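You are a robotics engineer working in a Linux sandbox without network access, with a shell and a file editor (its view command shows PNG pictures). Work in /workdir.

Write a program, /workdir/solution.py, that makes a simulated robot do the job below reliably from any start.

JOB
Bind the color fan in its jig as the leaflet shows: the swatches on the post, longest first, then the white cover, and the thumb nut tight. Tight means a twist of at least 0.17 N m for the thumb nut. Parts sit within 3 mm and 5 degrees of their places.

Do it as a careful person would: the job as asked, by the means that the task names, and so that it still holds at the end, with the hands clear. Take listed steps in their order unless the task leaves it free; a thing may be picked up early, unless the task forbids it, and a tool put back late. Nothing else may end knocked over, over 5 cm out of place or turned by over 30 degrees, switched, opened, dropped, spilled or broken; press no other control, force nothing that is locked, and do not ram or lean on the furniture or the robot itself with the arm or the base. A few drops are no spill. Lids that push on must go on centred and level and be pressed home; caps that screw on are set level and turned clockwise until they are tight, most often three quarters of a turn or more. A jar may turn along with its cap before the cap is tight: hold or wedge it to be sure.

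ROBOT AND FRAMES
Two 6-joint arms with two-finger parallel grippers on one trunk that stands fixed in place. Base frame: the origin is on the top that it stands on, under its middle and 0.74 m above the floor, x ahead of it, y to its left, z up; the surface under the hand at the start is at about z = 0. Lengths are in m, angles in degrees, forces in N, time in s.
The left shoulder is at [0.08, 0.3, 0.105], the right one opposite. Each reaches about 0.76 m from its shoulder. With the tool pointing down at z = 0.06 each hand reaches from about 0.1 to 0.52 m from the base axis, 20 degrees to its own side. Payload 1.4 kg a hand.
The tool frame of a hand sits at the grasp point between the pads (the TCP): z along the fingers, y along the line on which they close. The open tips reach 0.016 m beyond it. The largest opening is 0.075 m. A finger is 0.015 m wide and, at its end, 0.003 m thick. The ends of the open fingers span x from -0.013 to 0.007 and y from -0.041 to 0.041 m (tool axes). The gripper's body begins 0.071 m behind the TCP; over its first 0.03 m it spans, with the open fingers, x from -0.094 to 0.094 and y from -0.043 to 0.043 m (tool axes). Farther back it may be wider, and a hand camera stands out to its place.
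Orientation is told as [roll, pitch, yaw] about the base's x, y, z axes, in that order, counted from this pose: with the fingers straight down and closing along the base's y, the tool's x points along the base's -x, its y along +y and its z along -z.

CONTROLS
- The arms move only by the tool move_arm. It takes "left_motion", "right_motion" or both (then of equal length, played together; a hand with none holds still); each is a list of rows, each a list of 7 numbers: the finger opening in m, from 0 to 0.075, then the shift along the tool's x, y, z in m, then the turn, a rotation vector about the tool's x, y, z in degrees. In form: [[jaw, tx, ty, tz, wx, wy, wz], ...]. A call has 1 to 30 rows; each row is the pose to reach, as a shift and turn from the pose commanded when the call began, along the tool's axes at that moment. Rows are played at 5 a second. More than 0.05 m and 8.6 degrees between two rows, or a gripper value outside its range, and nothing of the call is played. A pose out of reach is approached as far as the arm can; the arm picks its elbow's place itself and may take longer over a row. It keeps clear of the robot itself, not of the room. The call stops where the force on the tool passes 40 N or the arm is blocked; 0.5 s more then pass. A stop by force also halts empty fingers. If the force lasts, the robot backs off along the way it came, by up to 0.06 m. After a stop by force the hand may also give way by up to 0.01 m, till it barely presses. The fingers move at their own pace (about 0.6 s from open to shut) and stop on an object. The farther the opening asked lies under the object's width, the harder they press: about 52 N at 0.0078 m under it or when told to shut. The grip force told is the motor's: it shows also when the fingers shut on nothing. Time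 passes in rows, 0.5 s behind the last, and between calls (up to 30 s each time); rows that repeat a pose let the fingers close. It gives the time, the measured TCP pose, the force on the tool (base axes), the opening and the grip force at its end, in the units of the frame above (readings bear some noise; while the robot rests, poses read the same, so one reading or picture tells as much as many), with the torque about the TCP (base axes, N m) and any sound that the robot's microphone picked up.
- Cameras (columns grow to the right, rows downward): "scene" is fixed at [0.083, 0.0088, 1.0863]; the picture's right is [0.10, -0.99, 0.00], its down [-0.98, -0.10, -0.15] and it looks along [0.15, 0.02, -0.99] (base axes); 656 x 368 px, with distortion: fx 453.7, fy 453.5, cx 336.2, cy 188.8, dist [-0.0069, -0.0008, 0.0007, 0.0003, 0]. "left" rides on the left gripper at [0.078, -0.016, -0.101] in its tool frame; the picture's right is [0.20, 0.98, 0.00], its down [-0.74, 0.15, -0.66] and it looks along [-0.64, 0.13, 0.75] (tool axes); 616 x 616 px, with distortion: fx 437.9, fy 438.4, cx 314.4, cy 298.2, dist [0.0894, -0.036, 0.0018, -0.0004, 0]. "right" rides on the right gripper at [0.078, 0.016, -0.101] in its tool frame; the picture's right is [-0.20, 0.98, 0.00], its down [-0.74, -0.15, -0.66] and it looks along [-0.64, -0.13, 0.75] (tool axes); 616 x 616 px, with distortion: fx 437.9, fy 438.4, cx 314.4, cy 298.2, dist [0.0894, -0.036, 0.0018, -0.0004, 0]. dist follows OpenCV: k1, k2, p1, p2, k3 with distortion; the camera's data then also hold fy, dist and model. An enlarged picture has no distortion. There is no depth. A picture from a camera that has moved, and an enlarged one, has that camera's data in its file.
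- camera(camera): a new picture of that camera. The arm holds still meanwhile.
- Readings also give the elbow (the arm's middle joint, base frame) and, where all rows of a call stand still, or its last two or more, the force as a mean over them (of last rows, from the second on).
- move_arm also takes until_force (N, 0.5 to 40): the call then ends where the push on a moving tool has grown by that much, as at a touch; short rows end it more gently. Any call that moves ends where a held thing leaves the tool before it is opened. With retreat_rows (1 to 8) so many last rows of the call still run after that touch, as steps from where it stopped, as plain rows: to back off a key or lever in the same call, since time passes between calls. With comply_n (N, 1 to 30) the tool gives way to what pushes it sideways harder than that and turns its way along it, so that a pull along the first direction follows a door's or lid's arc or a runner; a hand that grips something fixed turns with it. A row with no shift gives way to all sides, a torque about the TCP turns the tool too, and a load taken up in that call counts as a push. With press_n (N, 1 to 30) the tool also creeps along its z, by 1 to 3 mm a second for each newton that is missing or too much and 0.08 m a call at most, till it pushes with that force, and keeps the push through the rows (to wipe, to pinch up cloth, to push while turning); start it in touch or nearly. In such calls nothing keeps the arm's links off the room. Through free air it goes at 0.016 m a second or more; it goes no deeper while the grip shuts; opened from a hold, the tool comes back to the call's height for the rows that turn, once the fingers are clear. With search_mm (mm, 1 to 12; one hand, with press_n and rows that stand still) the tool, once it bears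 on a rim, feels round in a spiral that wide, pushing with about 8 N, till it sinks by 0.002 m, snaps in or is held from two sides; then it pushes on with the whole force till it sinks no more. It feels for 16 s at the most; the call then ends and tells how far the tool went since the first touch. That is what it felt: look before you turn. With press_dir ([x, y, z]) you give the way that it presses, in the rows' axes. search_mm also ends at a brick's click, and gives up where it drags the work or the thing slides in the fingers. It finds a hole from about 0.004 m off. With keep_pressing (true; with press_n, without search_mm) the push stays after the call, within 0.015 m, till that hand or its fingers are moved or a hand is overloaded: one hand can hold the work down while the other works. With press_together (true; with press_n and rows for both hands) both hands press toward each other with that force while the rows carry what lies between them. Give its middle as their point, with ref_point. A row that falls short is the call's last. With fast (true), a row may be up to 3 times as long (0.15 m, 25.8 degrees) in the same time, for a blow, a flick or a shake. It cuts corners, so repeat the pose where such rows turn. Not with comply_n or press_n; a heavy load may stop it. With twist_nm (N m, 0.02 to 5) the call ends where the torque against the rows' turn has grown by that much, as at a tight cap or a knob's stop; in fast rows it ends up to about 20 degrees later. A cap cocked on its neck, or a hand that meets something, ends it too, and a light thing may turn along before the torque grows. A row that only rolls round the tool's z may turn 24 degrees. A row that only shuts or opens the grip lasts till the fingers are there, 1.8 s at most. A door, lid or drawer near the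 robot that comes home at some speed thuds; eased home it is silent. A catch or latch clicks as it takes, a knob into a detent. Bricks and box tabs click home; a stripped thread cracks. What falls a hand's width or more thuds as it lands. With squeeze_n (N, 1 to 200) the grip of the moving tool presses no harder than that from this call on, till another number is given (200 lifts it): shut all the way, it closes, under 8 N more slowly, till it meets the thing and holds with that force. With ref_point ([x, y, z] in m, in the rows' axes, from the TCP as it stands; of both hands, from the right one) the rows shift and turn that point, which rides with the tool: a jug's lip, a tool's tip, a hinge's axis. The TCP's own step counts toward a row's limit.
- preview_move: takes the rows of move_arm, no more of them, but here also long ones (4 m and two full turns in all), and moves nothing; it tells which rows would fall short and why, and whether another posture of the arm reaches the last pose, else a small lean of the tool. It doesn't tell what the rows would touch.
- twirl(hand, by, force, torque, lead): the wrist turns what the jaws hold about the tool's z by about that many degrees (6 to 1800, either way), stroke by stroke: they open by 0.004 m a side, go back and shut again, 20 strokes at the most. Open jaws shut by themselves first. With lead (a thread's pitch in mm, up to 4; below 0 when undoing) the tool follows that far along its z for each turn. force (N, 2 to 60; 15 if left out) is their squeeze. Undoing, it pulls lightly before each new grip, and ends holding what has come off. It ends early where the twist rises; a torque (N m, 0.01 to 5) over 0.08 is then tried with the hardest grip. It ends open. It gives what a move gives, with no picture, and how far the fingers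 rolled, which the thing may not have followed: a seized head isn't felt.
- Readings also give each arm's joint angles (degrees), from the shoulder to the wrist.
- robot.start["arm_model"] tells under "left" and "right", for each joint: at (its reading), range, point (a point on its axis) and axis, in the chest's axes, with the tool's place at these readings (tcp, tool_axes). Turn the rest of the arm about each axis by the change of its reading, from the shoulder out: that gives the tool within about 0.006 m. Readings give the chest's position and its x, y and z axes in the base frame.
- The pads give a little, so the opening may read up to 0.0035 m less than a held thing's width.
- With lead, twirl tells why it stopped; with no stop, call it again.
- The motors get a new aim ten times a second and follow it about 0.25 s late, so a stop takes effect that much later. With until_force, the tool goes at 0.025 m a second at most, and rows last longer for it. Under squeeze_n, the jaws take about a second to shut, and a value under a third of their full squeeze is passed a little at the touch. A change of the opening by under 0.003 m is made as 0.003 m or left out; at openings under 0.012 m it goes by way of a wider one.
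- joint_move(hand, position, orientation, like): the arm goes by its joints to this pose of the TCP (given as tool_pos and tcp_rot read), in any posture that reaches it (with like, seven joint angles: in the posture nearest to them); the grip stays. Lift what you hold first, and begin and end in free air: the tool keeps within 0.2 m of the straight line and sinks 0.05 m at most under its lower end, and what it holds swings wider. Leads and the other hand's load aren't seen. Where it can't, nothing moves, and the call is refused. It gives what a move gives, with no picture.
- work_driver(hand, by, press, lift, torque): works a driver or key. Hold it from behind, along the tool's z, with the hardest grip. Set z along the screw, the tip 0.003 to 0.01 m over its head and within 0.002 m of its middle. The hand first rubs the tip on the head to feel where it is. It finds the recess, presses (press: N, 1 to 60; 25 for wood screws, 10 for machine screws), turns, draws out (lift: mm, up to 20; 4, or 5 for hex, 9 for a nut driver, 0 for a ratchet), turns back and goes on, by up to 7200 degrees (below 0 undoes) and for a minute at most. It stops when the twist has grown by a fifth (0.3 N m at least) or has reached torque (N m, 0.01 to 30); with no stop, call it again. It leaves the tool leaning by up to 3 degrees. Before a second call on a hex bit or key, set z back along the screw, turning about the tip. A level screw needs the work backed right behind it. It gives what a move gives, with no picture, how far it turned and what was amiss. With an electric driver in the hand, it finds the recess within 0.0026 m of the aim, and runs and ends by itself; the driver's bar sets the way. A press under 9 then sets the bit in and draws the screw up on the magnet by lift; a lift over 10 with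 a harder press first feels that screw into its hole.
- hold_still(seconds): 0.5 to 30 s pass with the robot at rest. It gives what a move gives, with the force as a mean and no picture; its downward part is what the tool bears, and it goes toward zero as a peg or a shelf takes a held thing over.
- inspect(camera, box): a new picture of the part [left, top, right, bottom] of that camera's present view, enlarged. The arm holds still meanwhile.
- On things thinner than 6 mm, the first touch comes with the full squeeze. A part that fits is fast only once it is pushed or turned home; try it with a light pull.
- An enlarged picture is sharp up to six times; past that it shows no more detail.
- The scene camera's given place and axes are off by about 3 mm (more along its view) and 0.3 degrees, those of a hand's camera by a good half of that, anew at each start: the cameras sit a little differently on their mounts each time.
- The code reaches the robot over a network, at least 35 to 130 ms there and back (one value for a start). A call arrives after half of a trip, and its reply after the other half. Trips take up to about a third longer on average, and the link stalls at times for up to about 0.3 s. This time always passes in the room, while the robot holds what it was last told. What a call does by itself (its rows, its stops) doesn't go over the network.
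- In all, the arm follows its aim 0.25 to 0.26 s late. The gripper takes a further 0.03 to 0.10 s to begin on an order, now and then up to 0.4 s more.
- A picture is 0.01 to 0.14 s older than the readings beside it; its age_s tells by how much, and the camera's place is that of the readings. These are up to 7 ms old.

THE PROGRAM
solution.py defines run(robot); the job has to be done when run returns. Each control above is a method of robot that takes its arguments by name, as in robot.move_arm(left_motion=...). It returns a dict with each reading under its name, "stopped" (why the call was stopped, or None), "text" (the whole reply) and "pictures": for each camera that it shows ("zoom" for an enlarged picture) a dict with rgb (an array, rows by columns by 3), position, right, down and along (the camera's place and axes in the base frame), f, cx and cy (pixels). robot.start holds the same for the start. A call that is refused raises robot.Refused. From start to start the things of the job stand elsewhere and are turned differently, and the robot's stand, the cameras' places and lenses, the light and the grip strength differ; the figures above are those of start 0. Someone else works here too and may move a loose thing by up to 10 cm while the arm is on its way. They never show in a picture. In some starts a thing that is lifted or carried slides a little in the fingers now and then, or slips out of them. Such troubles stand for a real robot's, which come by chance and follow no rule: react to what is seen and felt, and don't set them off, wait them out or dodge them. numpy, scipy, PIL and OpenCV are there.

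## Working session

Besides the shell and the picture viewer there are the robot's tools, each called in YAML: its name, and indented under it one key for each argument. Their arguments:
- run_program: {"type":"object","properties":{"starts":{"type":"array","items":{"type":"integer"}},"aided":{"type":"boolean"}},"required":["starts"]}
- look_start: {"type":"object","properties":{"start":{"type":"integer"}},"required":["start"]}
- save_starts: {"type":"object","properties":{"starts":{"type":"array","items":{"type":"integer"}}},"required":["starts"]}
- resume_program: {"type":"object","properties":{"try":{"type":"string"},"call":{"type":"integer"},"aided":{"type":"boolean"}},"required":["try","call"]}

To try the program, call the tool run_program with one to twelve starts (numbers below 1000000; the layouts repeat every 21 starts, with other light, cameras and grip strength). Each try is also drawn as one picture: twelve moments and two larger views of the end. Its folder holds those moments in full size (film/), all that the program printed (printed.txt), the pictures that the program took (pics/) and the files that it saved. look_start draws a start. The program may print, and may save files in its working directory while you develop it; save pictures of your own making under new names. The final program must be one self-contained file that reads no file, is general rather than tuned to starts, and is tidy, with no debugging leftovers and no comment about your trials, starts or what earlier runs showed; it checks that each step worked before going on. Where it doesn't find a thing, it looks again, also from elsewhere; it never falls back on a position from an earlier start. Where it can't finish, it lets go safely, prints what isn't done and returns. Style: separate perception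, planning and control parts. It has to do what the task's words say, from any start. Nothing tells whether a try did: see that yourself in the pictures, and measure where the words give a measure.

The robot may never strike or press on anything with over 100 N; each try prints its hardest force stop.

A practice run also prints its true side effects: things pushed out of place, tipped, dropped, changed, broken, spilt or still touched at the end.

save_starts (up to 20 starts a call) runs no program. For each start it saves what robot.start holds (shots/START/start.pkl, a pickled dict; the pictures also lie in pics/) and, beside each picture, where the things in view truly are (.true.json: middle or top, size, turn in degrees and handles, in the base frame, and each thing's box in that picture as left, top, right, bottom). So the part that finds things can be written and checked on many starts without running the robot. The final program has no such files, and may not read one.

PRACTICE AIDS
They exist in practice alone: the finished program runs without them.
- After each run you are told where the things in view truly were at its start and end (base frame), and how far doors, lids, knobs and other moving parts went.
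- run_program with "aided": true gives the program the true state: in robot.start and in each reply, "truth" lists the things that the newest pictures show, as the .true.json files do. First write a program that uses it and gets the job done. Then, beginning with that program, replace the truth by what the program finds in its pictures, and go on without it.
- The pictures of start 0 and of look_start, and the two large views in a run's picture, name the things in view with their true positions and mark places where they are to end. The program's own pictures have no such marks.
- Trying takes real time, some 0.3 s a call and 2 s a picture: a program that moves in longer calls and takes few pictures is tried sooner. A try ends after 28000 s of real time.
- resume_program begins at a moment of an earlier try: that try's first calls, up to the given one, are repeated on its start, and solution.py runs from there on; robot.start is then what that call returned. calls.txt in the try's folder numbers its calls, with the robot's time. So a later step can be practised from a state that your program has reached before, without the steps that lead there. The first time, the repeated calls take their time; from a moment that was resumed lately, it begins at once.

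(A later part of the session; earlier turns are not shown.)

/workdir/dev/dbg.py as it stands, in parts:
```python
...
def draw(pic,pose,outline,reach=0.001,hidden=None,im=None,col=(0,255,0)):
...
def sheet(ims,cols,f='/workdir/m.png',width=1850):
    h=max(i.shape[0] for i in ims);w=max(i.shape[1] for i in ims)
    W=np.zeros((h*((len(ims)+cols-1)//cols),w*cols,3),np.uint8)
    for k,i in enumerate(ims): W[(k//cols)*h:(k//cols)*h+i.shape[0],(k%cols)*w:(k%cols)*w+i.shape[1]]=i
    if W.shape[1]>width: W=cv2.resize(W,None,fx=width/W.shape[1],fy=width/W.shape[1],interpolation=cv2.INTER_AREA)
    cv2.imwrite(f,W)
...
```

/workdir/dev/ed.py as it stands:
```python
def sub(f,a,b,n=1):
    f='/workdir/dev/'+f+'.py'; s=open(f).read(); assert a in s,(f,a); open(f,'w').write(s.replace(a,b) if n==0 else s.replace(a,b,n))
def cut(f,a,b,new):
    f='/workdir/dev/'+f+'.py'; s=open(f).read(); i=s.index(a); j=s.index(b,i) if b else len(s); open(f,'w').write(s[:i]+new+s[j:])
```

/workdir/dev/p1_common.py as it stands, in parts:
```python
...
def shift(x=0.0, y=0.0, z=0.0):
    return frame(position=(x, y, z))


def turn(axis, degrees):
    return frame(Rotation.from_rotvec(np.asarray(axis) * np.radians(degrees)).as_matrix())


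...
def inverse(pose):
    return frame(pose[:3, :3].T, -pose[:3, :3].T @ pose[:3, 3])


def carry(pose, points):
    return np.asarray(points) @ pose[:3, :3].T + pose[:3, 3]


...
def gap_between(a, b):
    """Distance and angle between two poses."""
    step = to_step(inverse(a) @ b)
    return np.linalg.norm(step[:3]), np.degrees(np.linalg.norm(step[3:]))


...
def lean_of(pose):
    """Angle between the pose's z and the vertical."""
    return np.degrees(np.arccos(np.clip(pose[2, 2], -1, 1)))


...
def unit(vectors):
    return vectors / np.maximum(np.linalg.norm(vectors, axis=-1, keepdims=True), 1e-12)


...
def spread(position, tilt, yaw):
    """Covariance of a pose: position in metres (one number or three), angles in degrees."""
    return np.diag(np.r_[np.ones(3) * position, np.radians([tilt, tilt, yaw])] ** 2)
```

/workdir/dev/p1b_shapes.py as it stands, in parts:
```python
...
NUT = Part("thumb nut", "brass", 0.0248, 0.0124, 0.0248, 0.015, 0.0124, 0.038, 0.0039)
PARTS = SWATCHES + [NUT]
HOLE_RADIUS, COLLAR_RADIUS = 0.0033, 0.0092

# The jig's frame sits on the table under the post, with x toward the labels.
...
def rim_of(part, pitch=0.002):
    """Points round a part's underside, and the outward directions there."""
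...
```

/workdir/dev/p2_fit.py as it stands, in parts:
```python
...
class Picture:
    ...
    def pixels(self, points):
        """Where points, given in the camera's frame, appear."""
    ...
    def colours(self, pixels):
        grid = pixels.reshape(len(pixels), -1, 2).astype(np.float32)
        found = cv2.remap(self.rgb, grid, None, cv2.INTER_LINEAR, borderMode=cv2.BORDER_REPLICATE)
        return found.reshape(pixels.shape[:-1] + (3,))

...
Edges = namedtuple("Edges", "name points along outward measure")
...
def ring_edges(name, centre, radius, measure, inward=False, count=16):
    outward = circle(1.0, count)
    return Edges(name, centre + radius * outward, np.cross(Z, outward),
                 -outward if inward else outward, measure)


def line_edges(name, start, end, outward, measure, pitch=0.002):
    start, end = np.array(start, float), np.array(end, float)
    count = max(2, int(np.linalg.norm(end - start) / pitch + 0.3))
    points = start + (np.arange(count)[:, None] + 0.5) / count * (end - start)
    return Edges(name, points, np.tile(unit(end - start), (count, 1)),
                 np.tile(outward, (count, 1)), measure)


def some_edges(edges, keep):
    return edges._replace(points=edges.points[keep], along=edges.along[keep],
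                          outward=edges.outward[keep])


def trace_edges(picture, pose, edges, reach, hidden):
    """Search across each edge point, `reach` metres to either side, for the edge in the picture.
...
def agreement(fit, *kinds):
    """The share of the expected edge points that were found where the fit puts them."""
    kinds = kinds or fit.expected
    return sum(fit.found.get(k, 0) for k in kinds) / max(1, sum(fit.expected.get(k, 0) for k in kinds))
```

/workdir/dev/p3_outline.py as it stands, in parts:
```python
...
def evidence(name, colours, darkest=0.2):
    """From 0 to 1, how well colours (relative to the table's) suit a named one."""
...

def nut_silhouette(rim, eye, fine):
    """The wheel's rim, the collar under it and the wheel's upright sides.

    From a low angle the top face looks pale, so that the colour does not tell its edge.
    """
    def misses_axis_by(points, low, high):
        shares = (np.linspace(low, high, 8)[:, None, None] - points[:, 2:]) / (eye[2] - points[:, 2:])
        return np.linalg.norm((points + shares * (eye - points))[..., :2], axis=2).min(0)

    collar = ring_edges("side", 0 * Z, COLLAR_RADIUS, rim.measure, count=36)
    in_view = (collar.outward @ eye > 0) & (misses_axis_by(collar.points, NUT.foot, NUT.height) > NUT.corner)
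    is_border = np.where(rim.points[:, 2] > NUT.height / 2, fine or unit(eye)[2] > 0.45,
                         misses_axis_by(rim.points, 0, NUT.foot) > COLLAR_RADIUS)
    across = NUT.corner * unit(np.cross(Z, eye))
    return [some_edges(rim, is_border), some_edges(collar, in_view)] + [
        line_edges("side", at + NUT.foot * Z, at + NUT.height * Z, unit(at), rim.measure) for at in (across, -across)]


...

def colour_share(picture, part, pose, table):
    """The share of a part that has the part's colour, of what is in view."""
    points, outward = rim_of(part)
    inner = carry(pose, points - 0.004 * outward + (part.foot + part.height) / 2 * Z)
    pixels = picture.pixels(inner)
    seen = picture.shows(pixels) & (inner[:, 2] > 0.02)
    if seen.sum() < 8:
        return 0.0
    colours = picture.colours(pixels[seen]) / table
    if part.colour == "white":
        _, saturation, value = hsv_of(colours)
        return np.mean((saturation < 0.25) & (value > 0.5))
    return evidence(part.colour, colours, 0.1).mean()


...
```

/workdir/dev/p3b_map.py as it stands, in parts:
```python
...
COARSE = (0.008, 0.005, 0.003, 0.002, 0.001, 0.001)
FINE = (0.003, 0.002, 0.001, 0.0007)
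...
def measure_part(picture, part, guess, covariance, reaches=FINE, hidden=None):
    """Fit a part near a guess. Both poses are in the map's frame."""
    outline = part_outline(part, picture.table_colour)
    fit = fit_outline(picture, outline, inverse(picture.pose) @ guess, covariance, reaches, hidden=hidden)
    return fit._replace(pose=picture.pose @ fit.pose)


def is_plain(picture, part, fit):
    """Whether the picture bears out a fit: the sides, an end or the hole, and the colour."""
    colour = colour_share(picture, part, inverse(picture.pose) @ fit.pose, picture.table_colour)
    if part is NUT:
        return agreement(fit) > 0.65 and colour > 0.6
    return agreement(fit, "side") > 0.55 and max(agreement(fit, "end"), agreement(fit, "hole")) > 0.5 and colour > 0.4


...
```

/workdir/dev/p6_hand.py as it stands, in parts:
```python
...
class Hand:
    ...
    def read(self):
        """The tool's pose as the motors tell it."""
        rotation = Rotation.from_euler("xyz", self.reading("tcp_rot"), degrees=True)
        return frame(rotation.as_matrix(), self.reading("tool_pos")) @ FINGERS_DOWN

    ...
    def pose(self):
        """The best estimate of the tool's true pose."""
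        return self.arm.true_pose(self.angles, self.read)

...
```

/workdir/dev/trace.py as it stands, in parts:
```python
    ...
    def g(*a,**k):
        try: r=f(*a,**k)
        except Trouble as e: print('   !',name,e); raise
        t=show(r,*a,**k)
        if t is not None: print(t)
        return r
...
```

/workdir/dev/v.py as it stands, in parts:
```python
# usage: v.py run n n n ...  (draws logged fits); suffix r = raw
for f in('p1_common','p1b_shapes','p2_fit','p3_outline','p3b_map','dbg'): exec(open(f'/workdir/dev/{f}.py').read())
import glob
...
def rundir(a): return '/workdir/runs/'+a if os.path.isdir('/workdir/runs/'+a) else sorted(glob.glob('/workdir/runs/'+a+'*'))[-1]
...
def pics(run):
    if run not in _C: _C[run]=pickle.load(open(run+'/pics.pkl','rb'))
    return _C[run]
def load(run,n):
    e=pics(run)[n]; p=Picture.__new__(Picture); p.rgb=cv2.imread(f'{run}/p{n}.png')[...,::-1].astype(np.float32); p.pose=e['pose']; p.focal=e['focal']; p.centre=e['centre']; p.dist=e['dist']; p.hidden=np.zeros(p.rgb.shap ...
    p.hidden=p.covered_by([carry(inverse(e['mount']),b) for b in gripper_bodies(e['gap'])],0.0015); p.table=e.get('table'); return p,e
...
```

```bash
cd /workdir; python dev/v.py 026_start17 68r 69r 71r 75r 78r 89r; cat dev/dbg.py dev/trace.py; cat dev/s5.py | head -50
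```

```text
import pickle,sys,os
def draw(pic,pose,outline,reach=0.001,hidden=None,im=None,col=(0,255,0)):
    hidden=pic.hidden if hidden is None else hidden
    if im is None:
        im=pic.rgb[...,::-1].clip(0,255).astype(np.uint8).copy()
        cs,_=cv2.findContours(hidden,cv2.RETR_LIST,cv2.CHAIN_APPROX_NONE); cv2.drawContours(im,cs,-1,(255,0,255),1)
    for e in outline(inverse(pose)[:3,3],reach):
        if not len(e.points): continue
        t=trace_edges(pic,pose,e,reach,hidden)
        if t is None: continue
        P,px,n,f=t; uv=pic.pixels(carry(pose,P)); m=np.abs(((uv-px)*n).sum(1))
        for a,ok,mm in zip(uv,f,m):
            cv2.circle(im,(int(a[0]*16),int(a[1]*16)),20,col if ok and mm<1.2 else (0,0,255),-1,cv2.LINE_AA,4)
    return im
def tool_read(r,h):
    return frame(Rotation.from_euler('xyz',r[h+'_tcp_rot'],degrees=True).as_matrix(),r[h+'_tool_pos'])@FINGERS_DOWN
def sheet(ims,cols,f='/workdir/m.png',width=1850):
    h=max(i.shape[0] for i in ims);w=max(i.shape[1] for i in ims)
    W=np.zeros((h*((len(ims)+cols-1)//cols),w*cols,3),np.uint8)
    for k,i in enumerate(ims): W[(k//cols)*h:(k//cols)*h+i.shape[0],(k%cols)*w:(k%cols)*w+i.shape[1]]=i
    if W.shape[1]>width: W=cv2.resize(W,None,fx=width/W.shape[1],fy=width/W.shape[1],interpolation=cv2.INTER_AREA)
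    cv2.imwrite(f,W)
def st(pose):
    s=to_step(pose); return '[%6.2f %6.2f %6.2f | %5.2f %5.2f %5.2f]'%(*(s[:3]*1e3),*np.degrees(s[3:]))
np.set_printoptions(precision=4,suppress=True,linewidth=200)
class Spy:
    def __init__(s,robot,f='calls.log'): s.r=robot; s.start=robot.start; s.Refused=robot.Refused; s.f=open(f,'w',buffering=1); s.n=0
    def __getattr__(s,name):
        def call(**kw):
            s.n+=1; t0=__import__('time').time(); r=getattr(s.r,name)(**kw); print('%4.1f'%(__import__('time').time()-t0),end=' ',file=s.f)
            side='left' if ('left_motion' in kw or kw.get('hand')=='left') else 'right'
            if side+'_tool_pos' in r and name!='preview_move':
                m=kw.get(side+'_motion'); o={k:v for k,v in kw.items() if 'motion' not in k}
                a='' if m is None else '%dx jaw %.0f %s %s'%(len(m),m[-1][0]*1e3,(np.array(m[-1][1:4])*1e3).round(1).tolist(),np.round(m[-1][4:],1).tolist())
                print(s.n,'%.1f'%r['clock'],name,side[0],a,o or '','->',(np.array(r[side+'_tool_pos'])*1e3).round(1).tolist(),r[side+'_tcp_rot'],'F',r[side+'_force'],'T',r[side+'_wrist_torque'],'q',[r[side+'_joint angles'][i] for i in(0,1,3,4,5,6)],'%.1f'%(r[side+'_finger_gap']*1e3),r[side+'_grasp_force'],r['stopped'] or '',
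                      ' | '.join(l for l in r['text'].split('\n') if not l.startswith(('clock','left_','right_','chest','left joints','right joints','stopped'))),file=s.f)
            else: print(s.n,name,kw if name!='preview_move' else r['text'],file=s.f)
            return r
        return call


# ---- debugging hooks
import time,traceback
PICS=[]
def _wrap(cls,name,show):
    f=getattr(cls,name) if cls else globals()[name]
    def g(*a,**k):
        try: r=f(*a,**k)
        except Trouble as e: print('   !',name,e); raise
        t=show(r,*a,**k)
        if t is not None: print(t)
        return r
    if cls: setattr(cls,name,g)
    else: globals()[name]=g
def _fs(f): return '%.2f '%agreement(f)+' '.join('%s %d/%d'%(k[:2],f.found[k],f.expected[k]) for k in f.found)
def _pl(p): return '(%.0f %.0f %.1f y%.1f l%.1f)'%(*p[:3,3]*1e3,yaw_of(p),lean_of(p))
def _gd(g): R=g.pose; return 'x%.0f h%.0f p%.0f r%.0f d%.1f'%(carry(R,TIP*Z)[0]*1e3,np.degrees(np.arctan2(R[0,1],R[1,1])),-np.degrees(np.arcsin(R[2,0])),np.degrees(np.arcsin(R[2,1])),depth_of(SWATCHES[0],R)*1e3)
def _look(p,h,region=None):
    p.n=len(PICS); p.call=h.robot.n
    PICS.append(dict(call=h.robot.n,side=h.side,pose=p.pose,focal=p.focal,centre=p.centre,dist=p.dist,mount=h.mount,gap=h.gap,part=h.part and h.part.name,held=h.held,region=region,fits=[],read=h.read,aim=h.aim,stack=len(JOB[0].world.stack)))
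    cv2.imwrite('p%d.png'%p.n,p.rgb[...,::-1].astype(np.uint8),[cv2.IMWRITE_PNG_COMPRESSION,1])
def _fit(kind):
    def show(f,p,*a,**k):
        if hasattr(p,'n') and f is not None: PICS[p.n]['fits'].append((a[0].name if kind=='part' else 'jig',f.pose))
        p.last=getattr(p,'last',{}); p.last[kind]=f; LAST[kind]=(getattr(p,'n',-1),f)
    return show
LAST={}; JOB=[]
def _lf(kind): n,f=LAST[kind]; return 'p%d '%n+(_fs(f) if f is not None else 'none')
_wrap(Hand,'look',_look); _wrap(None,'measure_part',_fit('part')); _wrap(None,'measure_jig',_fit('jig'))
_wrap(Planner,'choose',lambda r,s,part:'#%d PLAN %s %s'%(JOB[0].robot.n,part.name,r and '%s %s %s'%(r.side,_gd(r.grasp),'' if r.spot is None else _pl(r.spot))))
_wrap(Map,'read_overview',lambda r,w,p:'overview %d pics jig %s leaflet %s '%(len(p),w.jig is not None and _pl(w.jig),w.leaflet is not None and _pl(w.leaflet))+' '.join(k.colour+_pl(v) for k,v in w.loose.items()))
_wrap(Map,'locate',lambda r,w,p,part:' locate p%d %s'%(p.n,r and _pl(r.pose)+' '+_fs(r)))
_wrap(Hand,'learn',lambda r,h,fit,*a:LAST.update(learn=fit))
_wrap(Job,'calibrate',lambda r,j,h:' calibrated %s p%d %s %s'%(h.side,len(PICS)-1,_fs(LAST['learn']),st(inverse(j.world.jig)@LAST['learn'].pose)))
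_wrap(Job,'follow',lambda r,j,h,part,pose:' follow %s tips %s %s'%(_pl(r),(carry(inverse(r)@h.pose,TIP*Z)*1e3).round(1),_lf('part')))
def _on(j,h,jig): return '%s lag %s'%(st(inverse(jig)@h.pose@h.held),((h.read-h.aim)[:3,3]*1e3).round(1))
def _vj(r,j,h,jig):
    LAST['J']=r; return ' #%d post %s held %s jig %s | %s | %s'%(j.robot.n,_on(j,h,r),(h.held[:3,3]*1e3).round(1),((inverse(j.world.jig)@r)[:3,3]*1e3).round(1),_lf('part'),_lf('jig'))
_wrap(Job,'view_jig',_vj)
_wrap(Hand,'wriggle',lambda r,h,g,rad:' #%d wriggled %s'%(h.robot.n,_on(0,h,LAST['J'])))
_wrap(Hand,'dab',lambda r,h,g,l:' #%d dabbed %s'%(h.robot.n,_on(0,h,LAST['J'])))
_wrap(Hand,'nudge',lambda r,h,g,p=0:' #%d nudged %s'%(h.robot.n,_on(0,h,LAST['J'])) if h.part and h.height_over(LAST['J'])<0.048 else None)
_wrap(Job,'check_hold',lambda r,j,h,p,anew=False:' held %s depth %.1f %s'%(st(h.held)[:21],depth_of(h.part,inverse(h.held))*1e3,_lf('part')) if anew or LAST['part'][0]!=p.n else None)
_wrap(Job,'is_seated',lambda r,j,h,part,jig:' SEATED %s %s %s %s t=%.0f'%(r,part.name,st(inverse(LAST['jig'][1].pose@shift(z=part.seat))@LAST['part'][1].pose) if LAST['jig'][1] else 'nojig',_lf('part'),h.readings['clock']))
_wrap(Hand,'screw',lambda r,h,d,t:' #%d screw %d met %s free %s'%(h.robot.n,d,r,h.free_twists[-1:]))
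_wrap(Hand,'strain',lambda r,h,d,t:' #%d STRAIN %.2f free %s'%(h.robot.n,r,h.free_twists))
_wrap(Job,'grip',lambda r,j,h,part,pose,g:' gripped z %.1f'%(h.height_over(LAST['J'])*1e3) if part is NUT and 'J' in LAST else None)
_init=Job.__init__
def _init2(s,robot): _init(s,robot); JOB.append(s)
Job.__init__=_init2
_run=run
def _state(j): return dict(world=dict(jig=j.world.jig,leaflet=j.world.leaflet,loose={k.name:v for k,v in j.world.loose.items()},rests={k.name:v for k,v in j.world.rests.items()},nut_height=j.world.nut_height,stack=[k.name for k in j.world.stack]),hands={k:dict(errors=h.arm.errors,doubt=h.arm.doubt,mount=h.mount,jaw=h.jaw,cal=h.calibrated,part=h.part and h.part.name,held=h.held) for k,h in j.hands.items()})
def _restore(j,s):
    N={p.name:p for p in PARTS}; w=s['world']; W=j.world; W.jig,W.leaflet=w['jig'],w['leaflet']; W.loose={N[k]:v for k,v in w['loose'].items()}; W.rests={N[k]:v for k,v in w['rests'].items()}; W.stack=[N[k] for k in w['stack']]; W.nut_height=w.get('nut_height',POST_TOP)
    for k,d in s['hands'].items(): h=j.hands[k]; h.arm.errors,h.arm.doubt,h.mount,h.jaw,h.calibrated,h.part,h.held=d['errors'],d['doubt'],d['mount'],d['jaw'],d['cal'],d['part'] and N[d['part']],d['held']
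STATES={}
_try=Job.try_part
def _try2(j,part): STATES[j.robot.n]=_state(j); pickle.dump(STATES,open('states.pkl','wb')); pickle.dump(PICS,open('pics.pkl','wb')); return _try(j,part)
_tt=Job.tighten
def _tt2(j,h,jig): STATES[j.robot.n]=dict(_state(j),jig=jig,aim=h.aim,side=h.side); print('TIGHTEN at',j.robot.n,_on(j,h,jig)); return _tt(j,h,jig)
Job.tighten=_tt2
Job.try_part=_try2
def run(robot):
    out=sys.stdout; sys.stdout=open('log.txt','w',buffering=1); t0=time.time()
    try: _run(Spy(robot))
    except BaseException: traceback.print_exc(file=sys.stdout)
    finally:
        pickle.dump(PICS,open('pics.pkl','wb')); pickle.dump(STATES,open('states.pkl','wb')); print('real time %.0f'%(time.time()-t0)); sys.stdout=out
        print(''.join(l[:200] for l in open('log.txt').readlines()[-3:]))
def resume_job(robot,folder,start,call):
    S=pickle.load(open(f'/workdir/shots/{start}/start.pkl','rb')); now={k:v for k,v in robot.start.items() if k not in('pictures','arm_model')}
    R=Spy(robot); R.start=S; j=Job(R); s=pickle.load(open(f'/workdir/runs/{folder}/states.pkl','rb'))[call]; _restore(j,s)
    for h in j.hands.values(): h.readings.update(now); h.aim=h.read
    if 'left_tool_pos' not in now: h.readings.update(R.hold_still(seconds=0.5))
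    for h in j.hands.values(): h.aim=h.read
    if 'aim' in s: j.hands[s['side']].aim=s['aim']
    return j,s
exec(open('/workdir/dev/v.py').read().split("if __name__")[0])
from multiprocessing import Pool
def fs(f): return '%.2f '%agreement(f)+' '.join('%s %d/%d'%(k[:2],f.found[k],f.expected[k]) for k in f.found)
def one(name):
    run='/workdir/runs/'+name; out=[]; rng=np.random.default_rng(0)
    for n,e in enumerate(pics(run)):
        if e['region'] is not None: continue
        for k,pose in dict(e['fits']).items():
            if k=='jig': continue
            p,_=load(run,n); part=PN[k]; f=measure_part(p,part,shift(*rng.normal(0,0.001,3))@pose,spread(0.003,1,1.5),(0.005,*FINE))
            out.append((k,name,n,bool(is_plain(p,part,f)),gap_between(pose,f.pose)[0]*1e3,agreement(f),colour_share(p,part,inverse(p.pose)@f.pose,p.table_colour),fs(f)))
    return out
names=[os.path.basename(d) for d in sorted(glob.glob('/workdir/runs/02[23]_*'))]
with Pool(2) as P: R=sum(P.map(one,names),[])
for part in PARTS:
    r=[x for x in R if x[0]==part.name]; print(part.name,len(r),'moved pct',np.percentile([x[4] for x in r],[50,90,99]).round(2),'agree',np.percentile([x[5] for x in r],[0,1,10]).round(2),'colour',np.percentile([x[6] for x in r],[0,1,10]).round(2))
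    for x in r:
        if not x[3]: print('   ',x[1],x[2],'%.1f col %.2f'%(x[4],x[6]),x[7])
```

View /workdir/m.png

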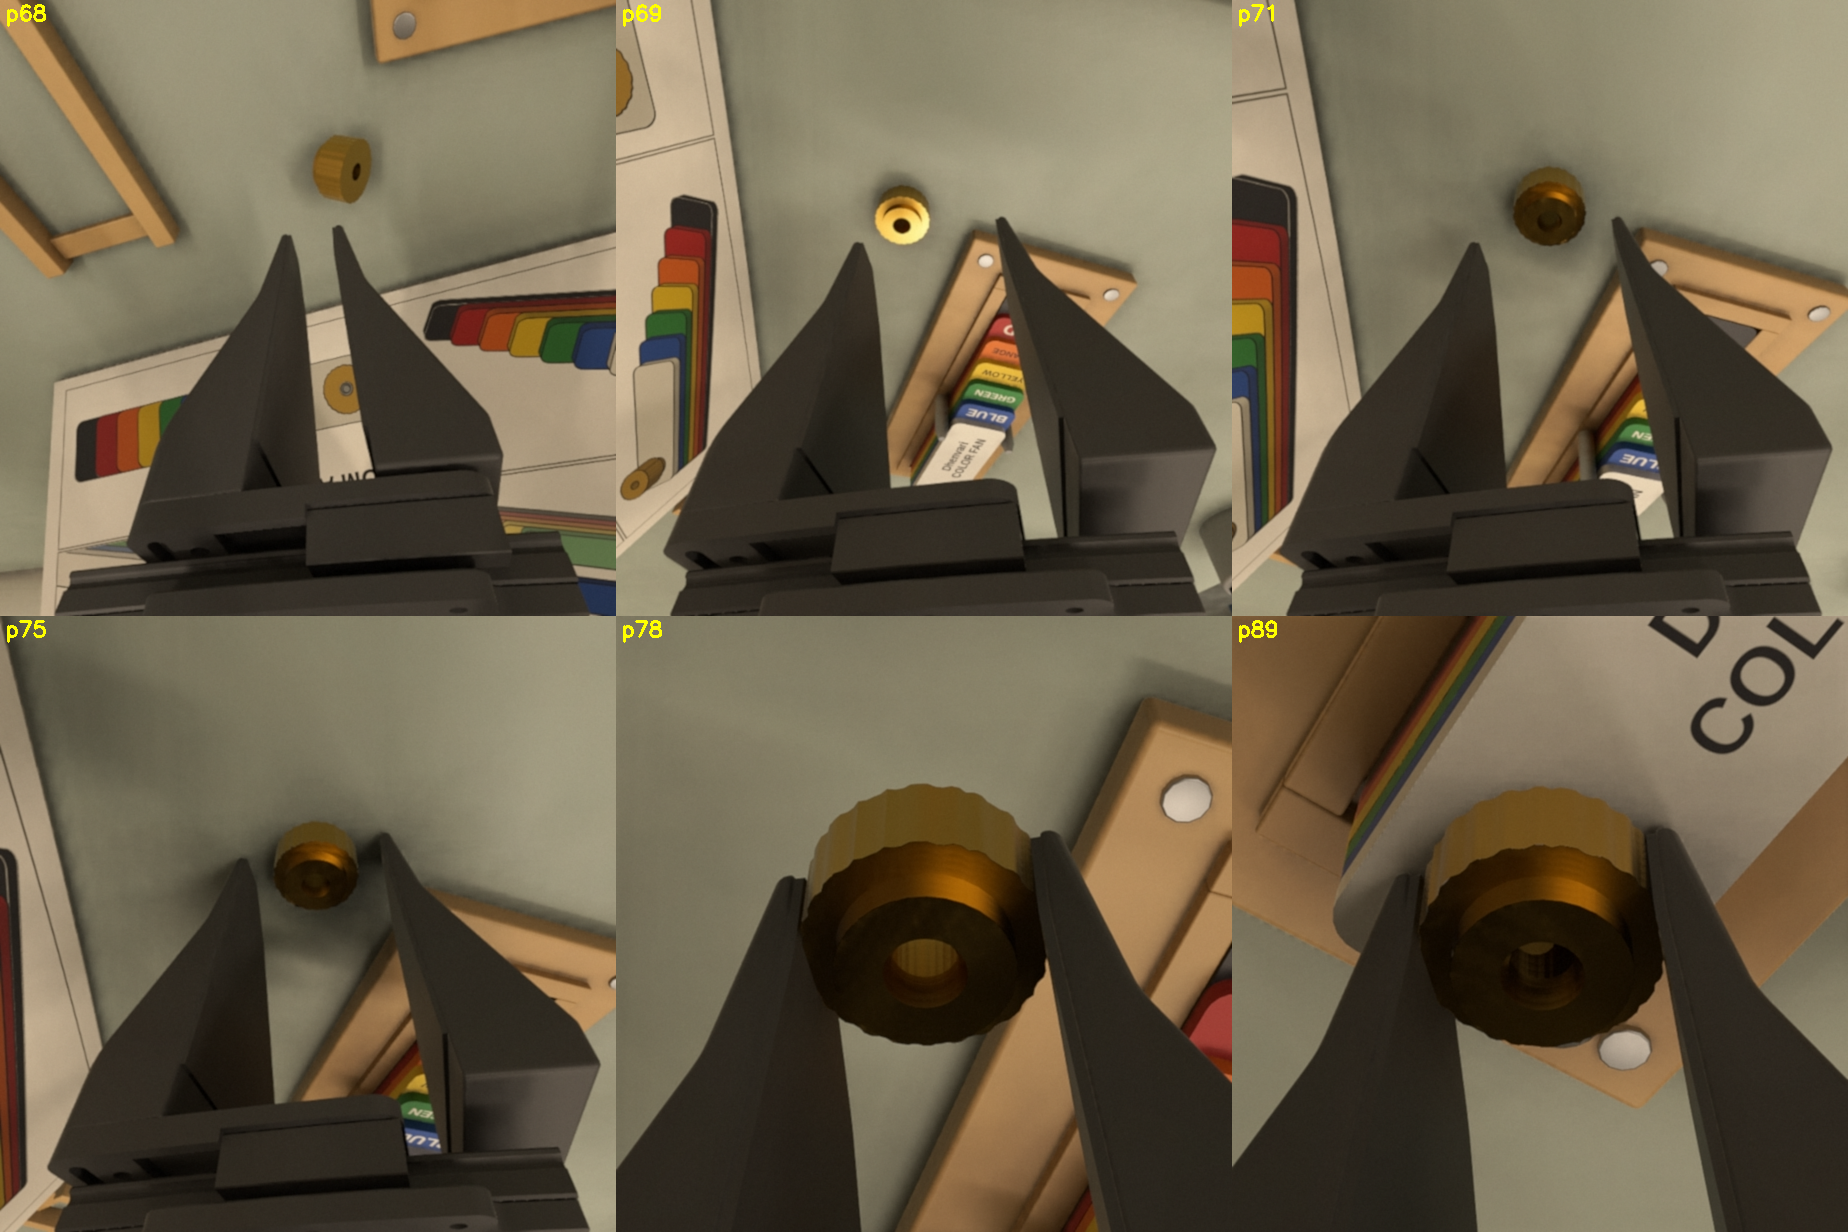

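```bash
cd /workdir/dev; mkdir -p bak26; cp p*.py bak26/; cat ed.py; cat > /tmp/e.py <<'EOF'
exec(open('/workdir/dev/ed.py').read())
sub('p1b_shapes','''HOLE_RADIUS, COLLAR_RADIUS = 0.0033, 0.0092
''','''HOLE_RADIUS, COLLAR_BORE = 0.0033, 0.0042
Drum = namedtuple("Drum", "radius low high")
COLLAR, WHEEL = Drum(0.0092, 0.0, NUT.foot), Drum(NUT.corner, NUT.foot, NUT.height)
''')
cut('p3_outline','def nut_silhouette','def colour_share','''def meets_drum(eye, points, drum):
    """Whether the lines from the eye through these points meet a drum that stands on the z axis."""
    rays = points - eye + 1e-9
    nearest = -(rays[:, :2] @ eye[:2]) / np.sum(rays[:, :2] ** 2, 1)
    limits = np.sort((np.array([drum.low, drum.high]) - eye[2]) / rays[:, 2:], 1)
    return np.linalg.norm(eye[:2] + np.clip(nearest, *limits.T)[:, None] * rays[:, :2], axis=1) < drum.radius


def nut_outline(table):
    """The nut's silhouette from any side, found by its colour; from close by also its inner edges.

    From a low angle its flat faces look pale, so that the colour does not tell their edges.
    """
    def tint(colours):
        return evidence(NUT.colour, colours / table, 0.1)

    def outline(eye, reach):
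        fine, edges = reach < 0.0015, []
        measure, near = contrast if fine else tint, WHEEL if eye[2] > NUT.foot else COLLAR
        for drum, other, height, face in ((WHEEL, COLLAR, WHEEL.high, Z), (WHEEL, COLLAR, WHEEL.low, -Z),
                                          (COLLAR, WHEEL, COLLAR.low, -Z)):
            ring = ring_edges("side", height * Z, drum.radius, measure, count=int(drum.radius / 0.00023))
            view = unit(eye - ring.points)
            on_side, on_face = np.sum(view * ring.outward, 1), view @ face
            overlaps = meets_drum(eye, ring.points, other)
            ring = ring._replace(outward=unit(ring.outward + face))
            is_border = ((on_side > 0) != (on_face > 0)) & ~overlaps
            edges.append(some_edges(ring, is_border & (fine | (on_face < 0) | (on_face > 0.45))))
            if fine:
                is_brink = (on_face > 0.08) & np.where(overlaps, drum is near, on_side > 0.18)
                edges.append(some_edges(ring, is_brink)._replace(name="brink"))
        for (drum, other), side in itertools.product(((WHEEL, COLLAR), (COLLAR, WHEEL)), (-1, 1)):
            out = side * unit(np.cross(Z, eye))
            line = line_edges("side", drum.radius * out + drum.low * Z, drum.radius * out + drum.high * Z, out, measure)
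            edges.append(some_edges(line, ~meets_drum(eye, line.points, other)))
        for height, face, radius in ((NUT.height, Z, HOLE_RADIUS), (0.0, -Z, COLLAR_BORE)):
            if fine and unit(eye - height * Z) @ face > 0.08:
                edges.append(ring_edges("hole", height * Z, radius, contrast, True, 24))
        return edges
    return outline


def swatch_outline(part, table):
    """A swatch's silhouette, found by its colour; from close by also its top face and its hole."""
    def tint(colours):
        if part.colour == "white":
            return 3 * np.log(colours.min(-1) + 10)
        return evidence(part.colour, colours / table, 0.1)

    points, outward = rim_of(part)
    along = np.cross(Z, outward)
    ends = np.abs(outward[:, 0]) > 0.5
    top = points + part.height * Z

    def outline(eye, reach):
        facing = np.sum(unit(eye - points) * outward, 1)
        fine = reach < 0.0015
        rim = Edges("side", np.where(facing[:, None] > 0, points, top), along, outward, contrast if fine else tint)
        edges = [some_edges(rim, ~ends), some_edges(rim, ends)._replace(name="end")]
        if fine:
            edges.append(some_edges(Edges("brink", top, along, outward, contrast), facing > 0.5))
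            if unit(eye - part.height * Z)[2] > 0.08:
                edges.append(ring_edges("hole", part.height * Z, HOLE_RADIUS, contrast, True, 24))
        return edges
    return outline


def part_outline(part, table):
    return nut_outline(table) if part is NUT else swatch_outline(part, table)


''')
EOF
python /tmp/e.py; sed -n '/^def meets_drum/,+3p;/^def colour_share/,+2p' p3_outline.py; grep -n COLLAR_RADIUS p*.py
cat > n1.py <<'EOF'
exec(open('/workdir/dev/v.py').read().split("if __name__")[0])
def fs(f): return '%.2f '%agreement(f)+' '.join('%s %d/%d'%(k[:2],f.found[k],f.expected[k]) for k in f.found)
def support(f): return 3*sum(f.found.values())-2*sum(f.expected.values())
MID=(NUT.foot+NUT.height)/2
FLIP=shift(z=MID)@turn(Y,180)@shift(z=-MID)
if __name__=='__main__':
    run=rundir('026_start17'); ims=[]
    for n in (69,71,75,78,89):
        p,e=load(run,n); pose=[v for k,v in e['fits'] if k=='thumb nut'][-1]
        for q in (pose,pose@FLIP):
            f=measure_part(p,NUT,q,spread(0.004,4,4),COARSE); print(n,fs(f),support(f),'z %.1f lean %.1f'%(f.pose[2,3]*1e3,lean_of(f.pose)),is_plain(p,NUT,f))
        im=draw(p,inverse(p.pose)@f.pose,nut_outline(p.table_colour)); c=p.pixels(carry(inverse(p.pose)@f.pose,MID*Z)).astype(int); r=60 if e['region'] is None else 180
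        ims.append(cv2.resize(im[max(c[1]-r,0):c[1]+r,c[0]-r:c[0]+r],(480,480)))
        if e['region'] is not None:
            for b in (0.0036,0.0038,0.004,0.0042,0.0044):
                COLLAR_BORE=b; g=measure_part(p,NUT,f.pose,spread(0.001,1,1),(0.0008,0.0005,0.0003)); t=trace_edges(p,inverse(p.pose)@g.pose,ring_edges('h',0*Z,b,contrast,True,24),0.0005,p.hidden); print('  bore',b,fs(g),'mean miss px %.2f'%np.median(np.sum((t[1]-p.pixels(carry(inverse(p.pose)@g.pose,t[0])))*t[2],1)))
            COLLAR_BORE=0.0042
    sheet(ims,3)
EOF
python n1.py
```

```text
def sub(f,a,b,n=1):
    f='/workdir/dev/'+f+'.py'; s=open(f).read(); assert a in s,(f,a); open(f,'w').write(s.replace(a,b) if n==0 else s.replace(a,b,n))
def cut(f,a,b,new):
    f='/workdir/dev/'+f+'.py'; s=open(f).read(); i=s.index(a); j=s.index(b,i) if b else len(s); open(f,'w').write(s[:i]+new+s[j:])
def meets_drum(eye, points, drum):
    """Whether the lines from the eye through these points meet a drum that stands on the z axis."""
    rays = points - eye + 1e-9
    nearest = -(rays[:, :2] @ eye[:2]) / np.sum(rays[:, :2] ** 2, 1)
def colour_share(picture, part, pose, table):
    """The share of a part that has the part's colour, of what is in view."""
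    points, outward = rim_of(part)
69 0.39 br 4/15 ho 8/24 si 20/43 -68 z 42.8 lean 9.6 False
69 0.42 br 18/38 ho 8/24 si 18/44 -80 z 62.2 lean 171.5 False
71 0.87 br 18/18 ho 13/24 si 60/63 63 z -4.5 lean 0.6 True
71 0.82 br 39/58 ho 20/24 si 60/63 67 z 14.4 lean 179.3 True
75 0.81 br 18/18 ho 7/24 si 60/63 45 z -4.2 lean 0.4 True
75 0.84 br 41/54 ho 16/24 si 61/63 72 z 14.7 lean 179.3 True
78 0.83 br 14/14 ho 12/24 si 31/31 33 z 66.3 lean 0.8 True
78 0.93 br 38/42 ho 21/24 si 32/32 77 z 85.3 lean 179.0 True
  bore 0.0036 0.85 br 38/40 ho 11/24 si 33/33 mean miss px -0.63
  bore 0.0038 0.84 br 38/40 ho 10/24 si 33/33 mean miss px -3.03
  bore 0.004 0.92 br 38/40 ho 18/24 si 33/33 mean miss px -1.54
  bore 0.0042 0.93 br 37/40 ho 20/24 si 34/34 mean miss px -0.12
  bore 0.0044 0.90 br 37/40 ho 17/24 si 33/33 mean miss px 0.97
89 0.77 br 14/14 ho 10/24 si 29/31 21 z 35.3 lean 1.0 True
89 0.90 br 37/40 ho 19/24 si 30/32 66 z 54.2 lean 179.5 True
  bore 0.0036 0.84 br 35/40 ho 14/24 si 31/31 mean miss px -0.91
  bore 0.0038 0.83 br 34/40 ho 14/24 si 32/32 mean miss px -0.87
  bore 0.004 0.88 br 36/40 ho 16/24 si 32/32 mean miss px -0.44
  bore 0.0042 0.90 br 35/40 ho 19/24 si 32/32 mean miss px -0.38
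  bore 0.0044 0.86 br 34/40 ho 17/24 si 32/32 mean miss px 1.08
```

View /workdir/m.png

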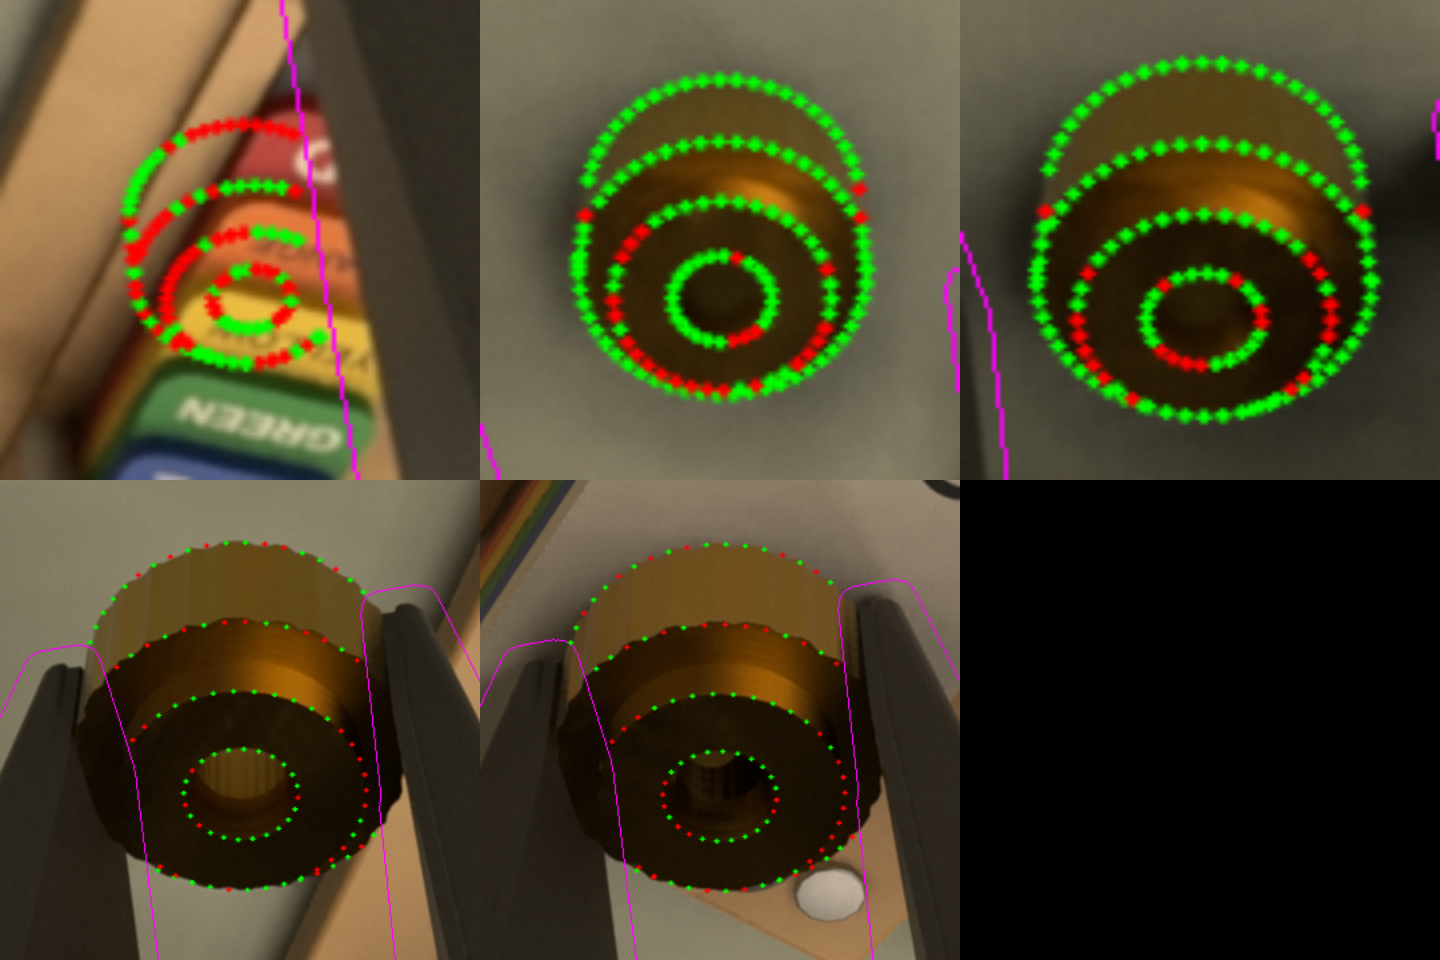

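```bash
cd /workdir/dev; cat > n2.py <<'EOF'
exec(open('/workdir/dev/n1.py').read().split("if __name__=='__main__':\n    run=")[0])
from multiprocessing import Pool
def one(name):
    run='/workdir/runs/'+name; out=[]; rng=np.random.default_rng(0)
    for n,e in enumerate(pics(run)):
        F=[v for k,v in e['fits'] if k=='thumb nut']
        if not F: continue
        pose=F[-1]; p,_=load(run,n)
        f=measure_part(p,NUT,shift(*rng.normal(0,0.001,3))@pose,spread(0.003,1,1.5),(0.005,*FINE))
        a=measure_part(p,NUT,pose,spread(0.004,4,4),FINE); b=measure_part(p,NUT,pose@FLIP,spread(0.004,4,4),FINE)
        out.append((name,n,e['region'] is not None,e['part'] is not None,bool(is_plain(p,NUT,f)),gap_between(pose,f.pose)[0]*1e3,agreement(f),support(a),support(b),fs(a),fs(b),unit((inverse(pose)@p.pose)[:3,3])[2],(inverse(pose)@p.pose)[2,3]))
    return out
names=[os.path.basename(d) for d in sorted(glob.glob('/workdir/runs/02[346]_*')) if os.path.exists(d+'/pics.pkl')]
with Pool(2) as P: R=sum(P.map(one,names),[])
pickle.dump(R,open('/tmp/n2.pkl','wb'))
down=lambda x:x[0]=='026_start17' and x[1]>=68
for lab,sel in(('up wide',lambda x:not down(x) and not x[2]),('up zoom',lambda x:not down(x) and x[2]),('down wide',lambda x:down(x) and not x[2] and x[4]),('down zoom',lambda x:down(x) and x[2])):
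    r=[x for x in R if sel(x)]; d=np.array([x[7]-x[8] for x in r if x[4]])
    print(lab,len(r),'plain',sum(x[4] for x in r),'moved',np.percentile([x[5] for x in r],[50,90,99]).round(2),'agree',np.percentile([x[6] for x in r],[0,1,10,50]).round(2),'up-down',np.percentile(d,[0,1,10,50,90,100]).round(0))
for x in R:
    if not down(x) and (not x[4] or x[7]-x[8]<25): print(x[0],x[1],x[2],x[4],'%.1f'%x[5],x[7],x[8],x[9],'|',x[10],'%.2f'%x[11])
EOF
time python n2.py | head -50
```

```text
up wide 736 plain 732 moved [0.06 0.18 2.2 ] agree [0.1  0.74 0.88 0.96] up-down [ 30.  50.  78. 104. 125. 260.]
up zoom 36 plain 36 moved [0.3  0.5  0.75] agree [0.82 0.84 0.92 1.  ] up-down [ 67.  68.  78.  96. 104. 109.]
down wide 58 plain 58 moved [0.09 0.31 0.89] agree [0.65 0.65 0.66 0.73] up-down [-138. -136. -112.  -88.  -23.   -4.]
down zoom 5 plain 5 moved [0.3  0.45 0.5 ] agree [0.68 0.68 0.68 0.71] up-down [-84. -84. -83. -78. -47. -47.]
023_start1 129 False False 3.1 -88 -132 0.38 br 8/17 ho 8/24 si 24/63 | 0.36 br 19/57 ho 5/24 si 28/63 0.86
023_start1 140 False False 1.5 -118 -133 0.22 br 5/18 ho 1/17 si 14/54 | 0.27 br 15/49 ho 0/10 si 16/54 0.86
026_start25 82 False False 1.8 -162 -223 0.15 br 4/18 ho 0/24 si 12/63 | 0.16 br 13/59 ho 0/24 si 10/63 0.88
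026_start25 83 False False 0.8 -60 -114 0.45 br 8/19 ho 8/24 si 26/50 | 0.36 br 15/49 ho 8/24 si 21/50 0.76
real	0m38.533s
user	1m10.587s
sys	0m0.683s
```

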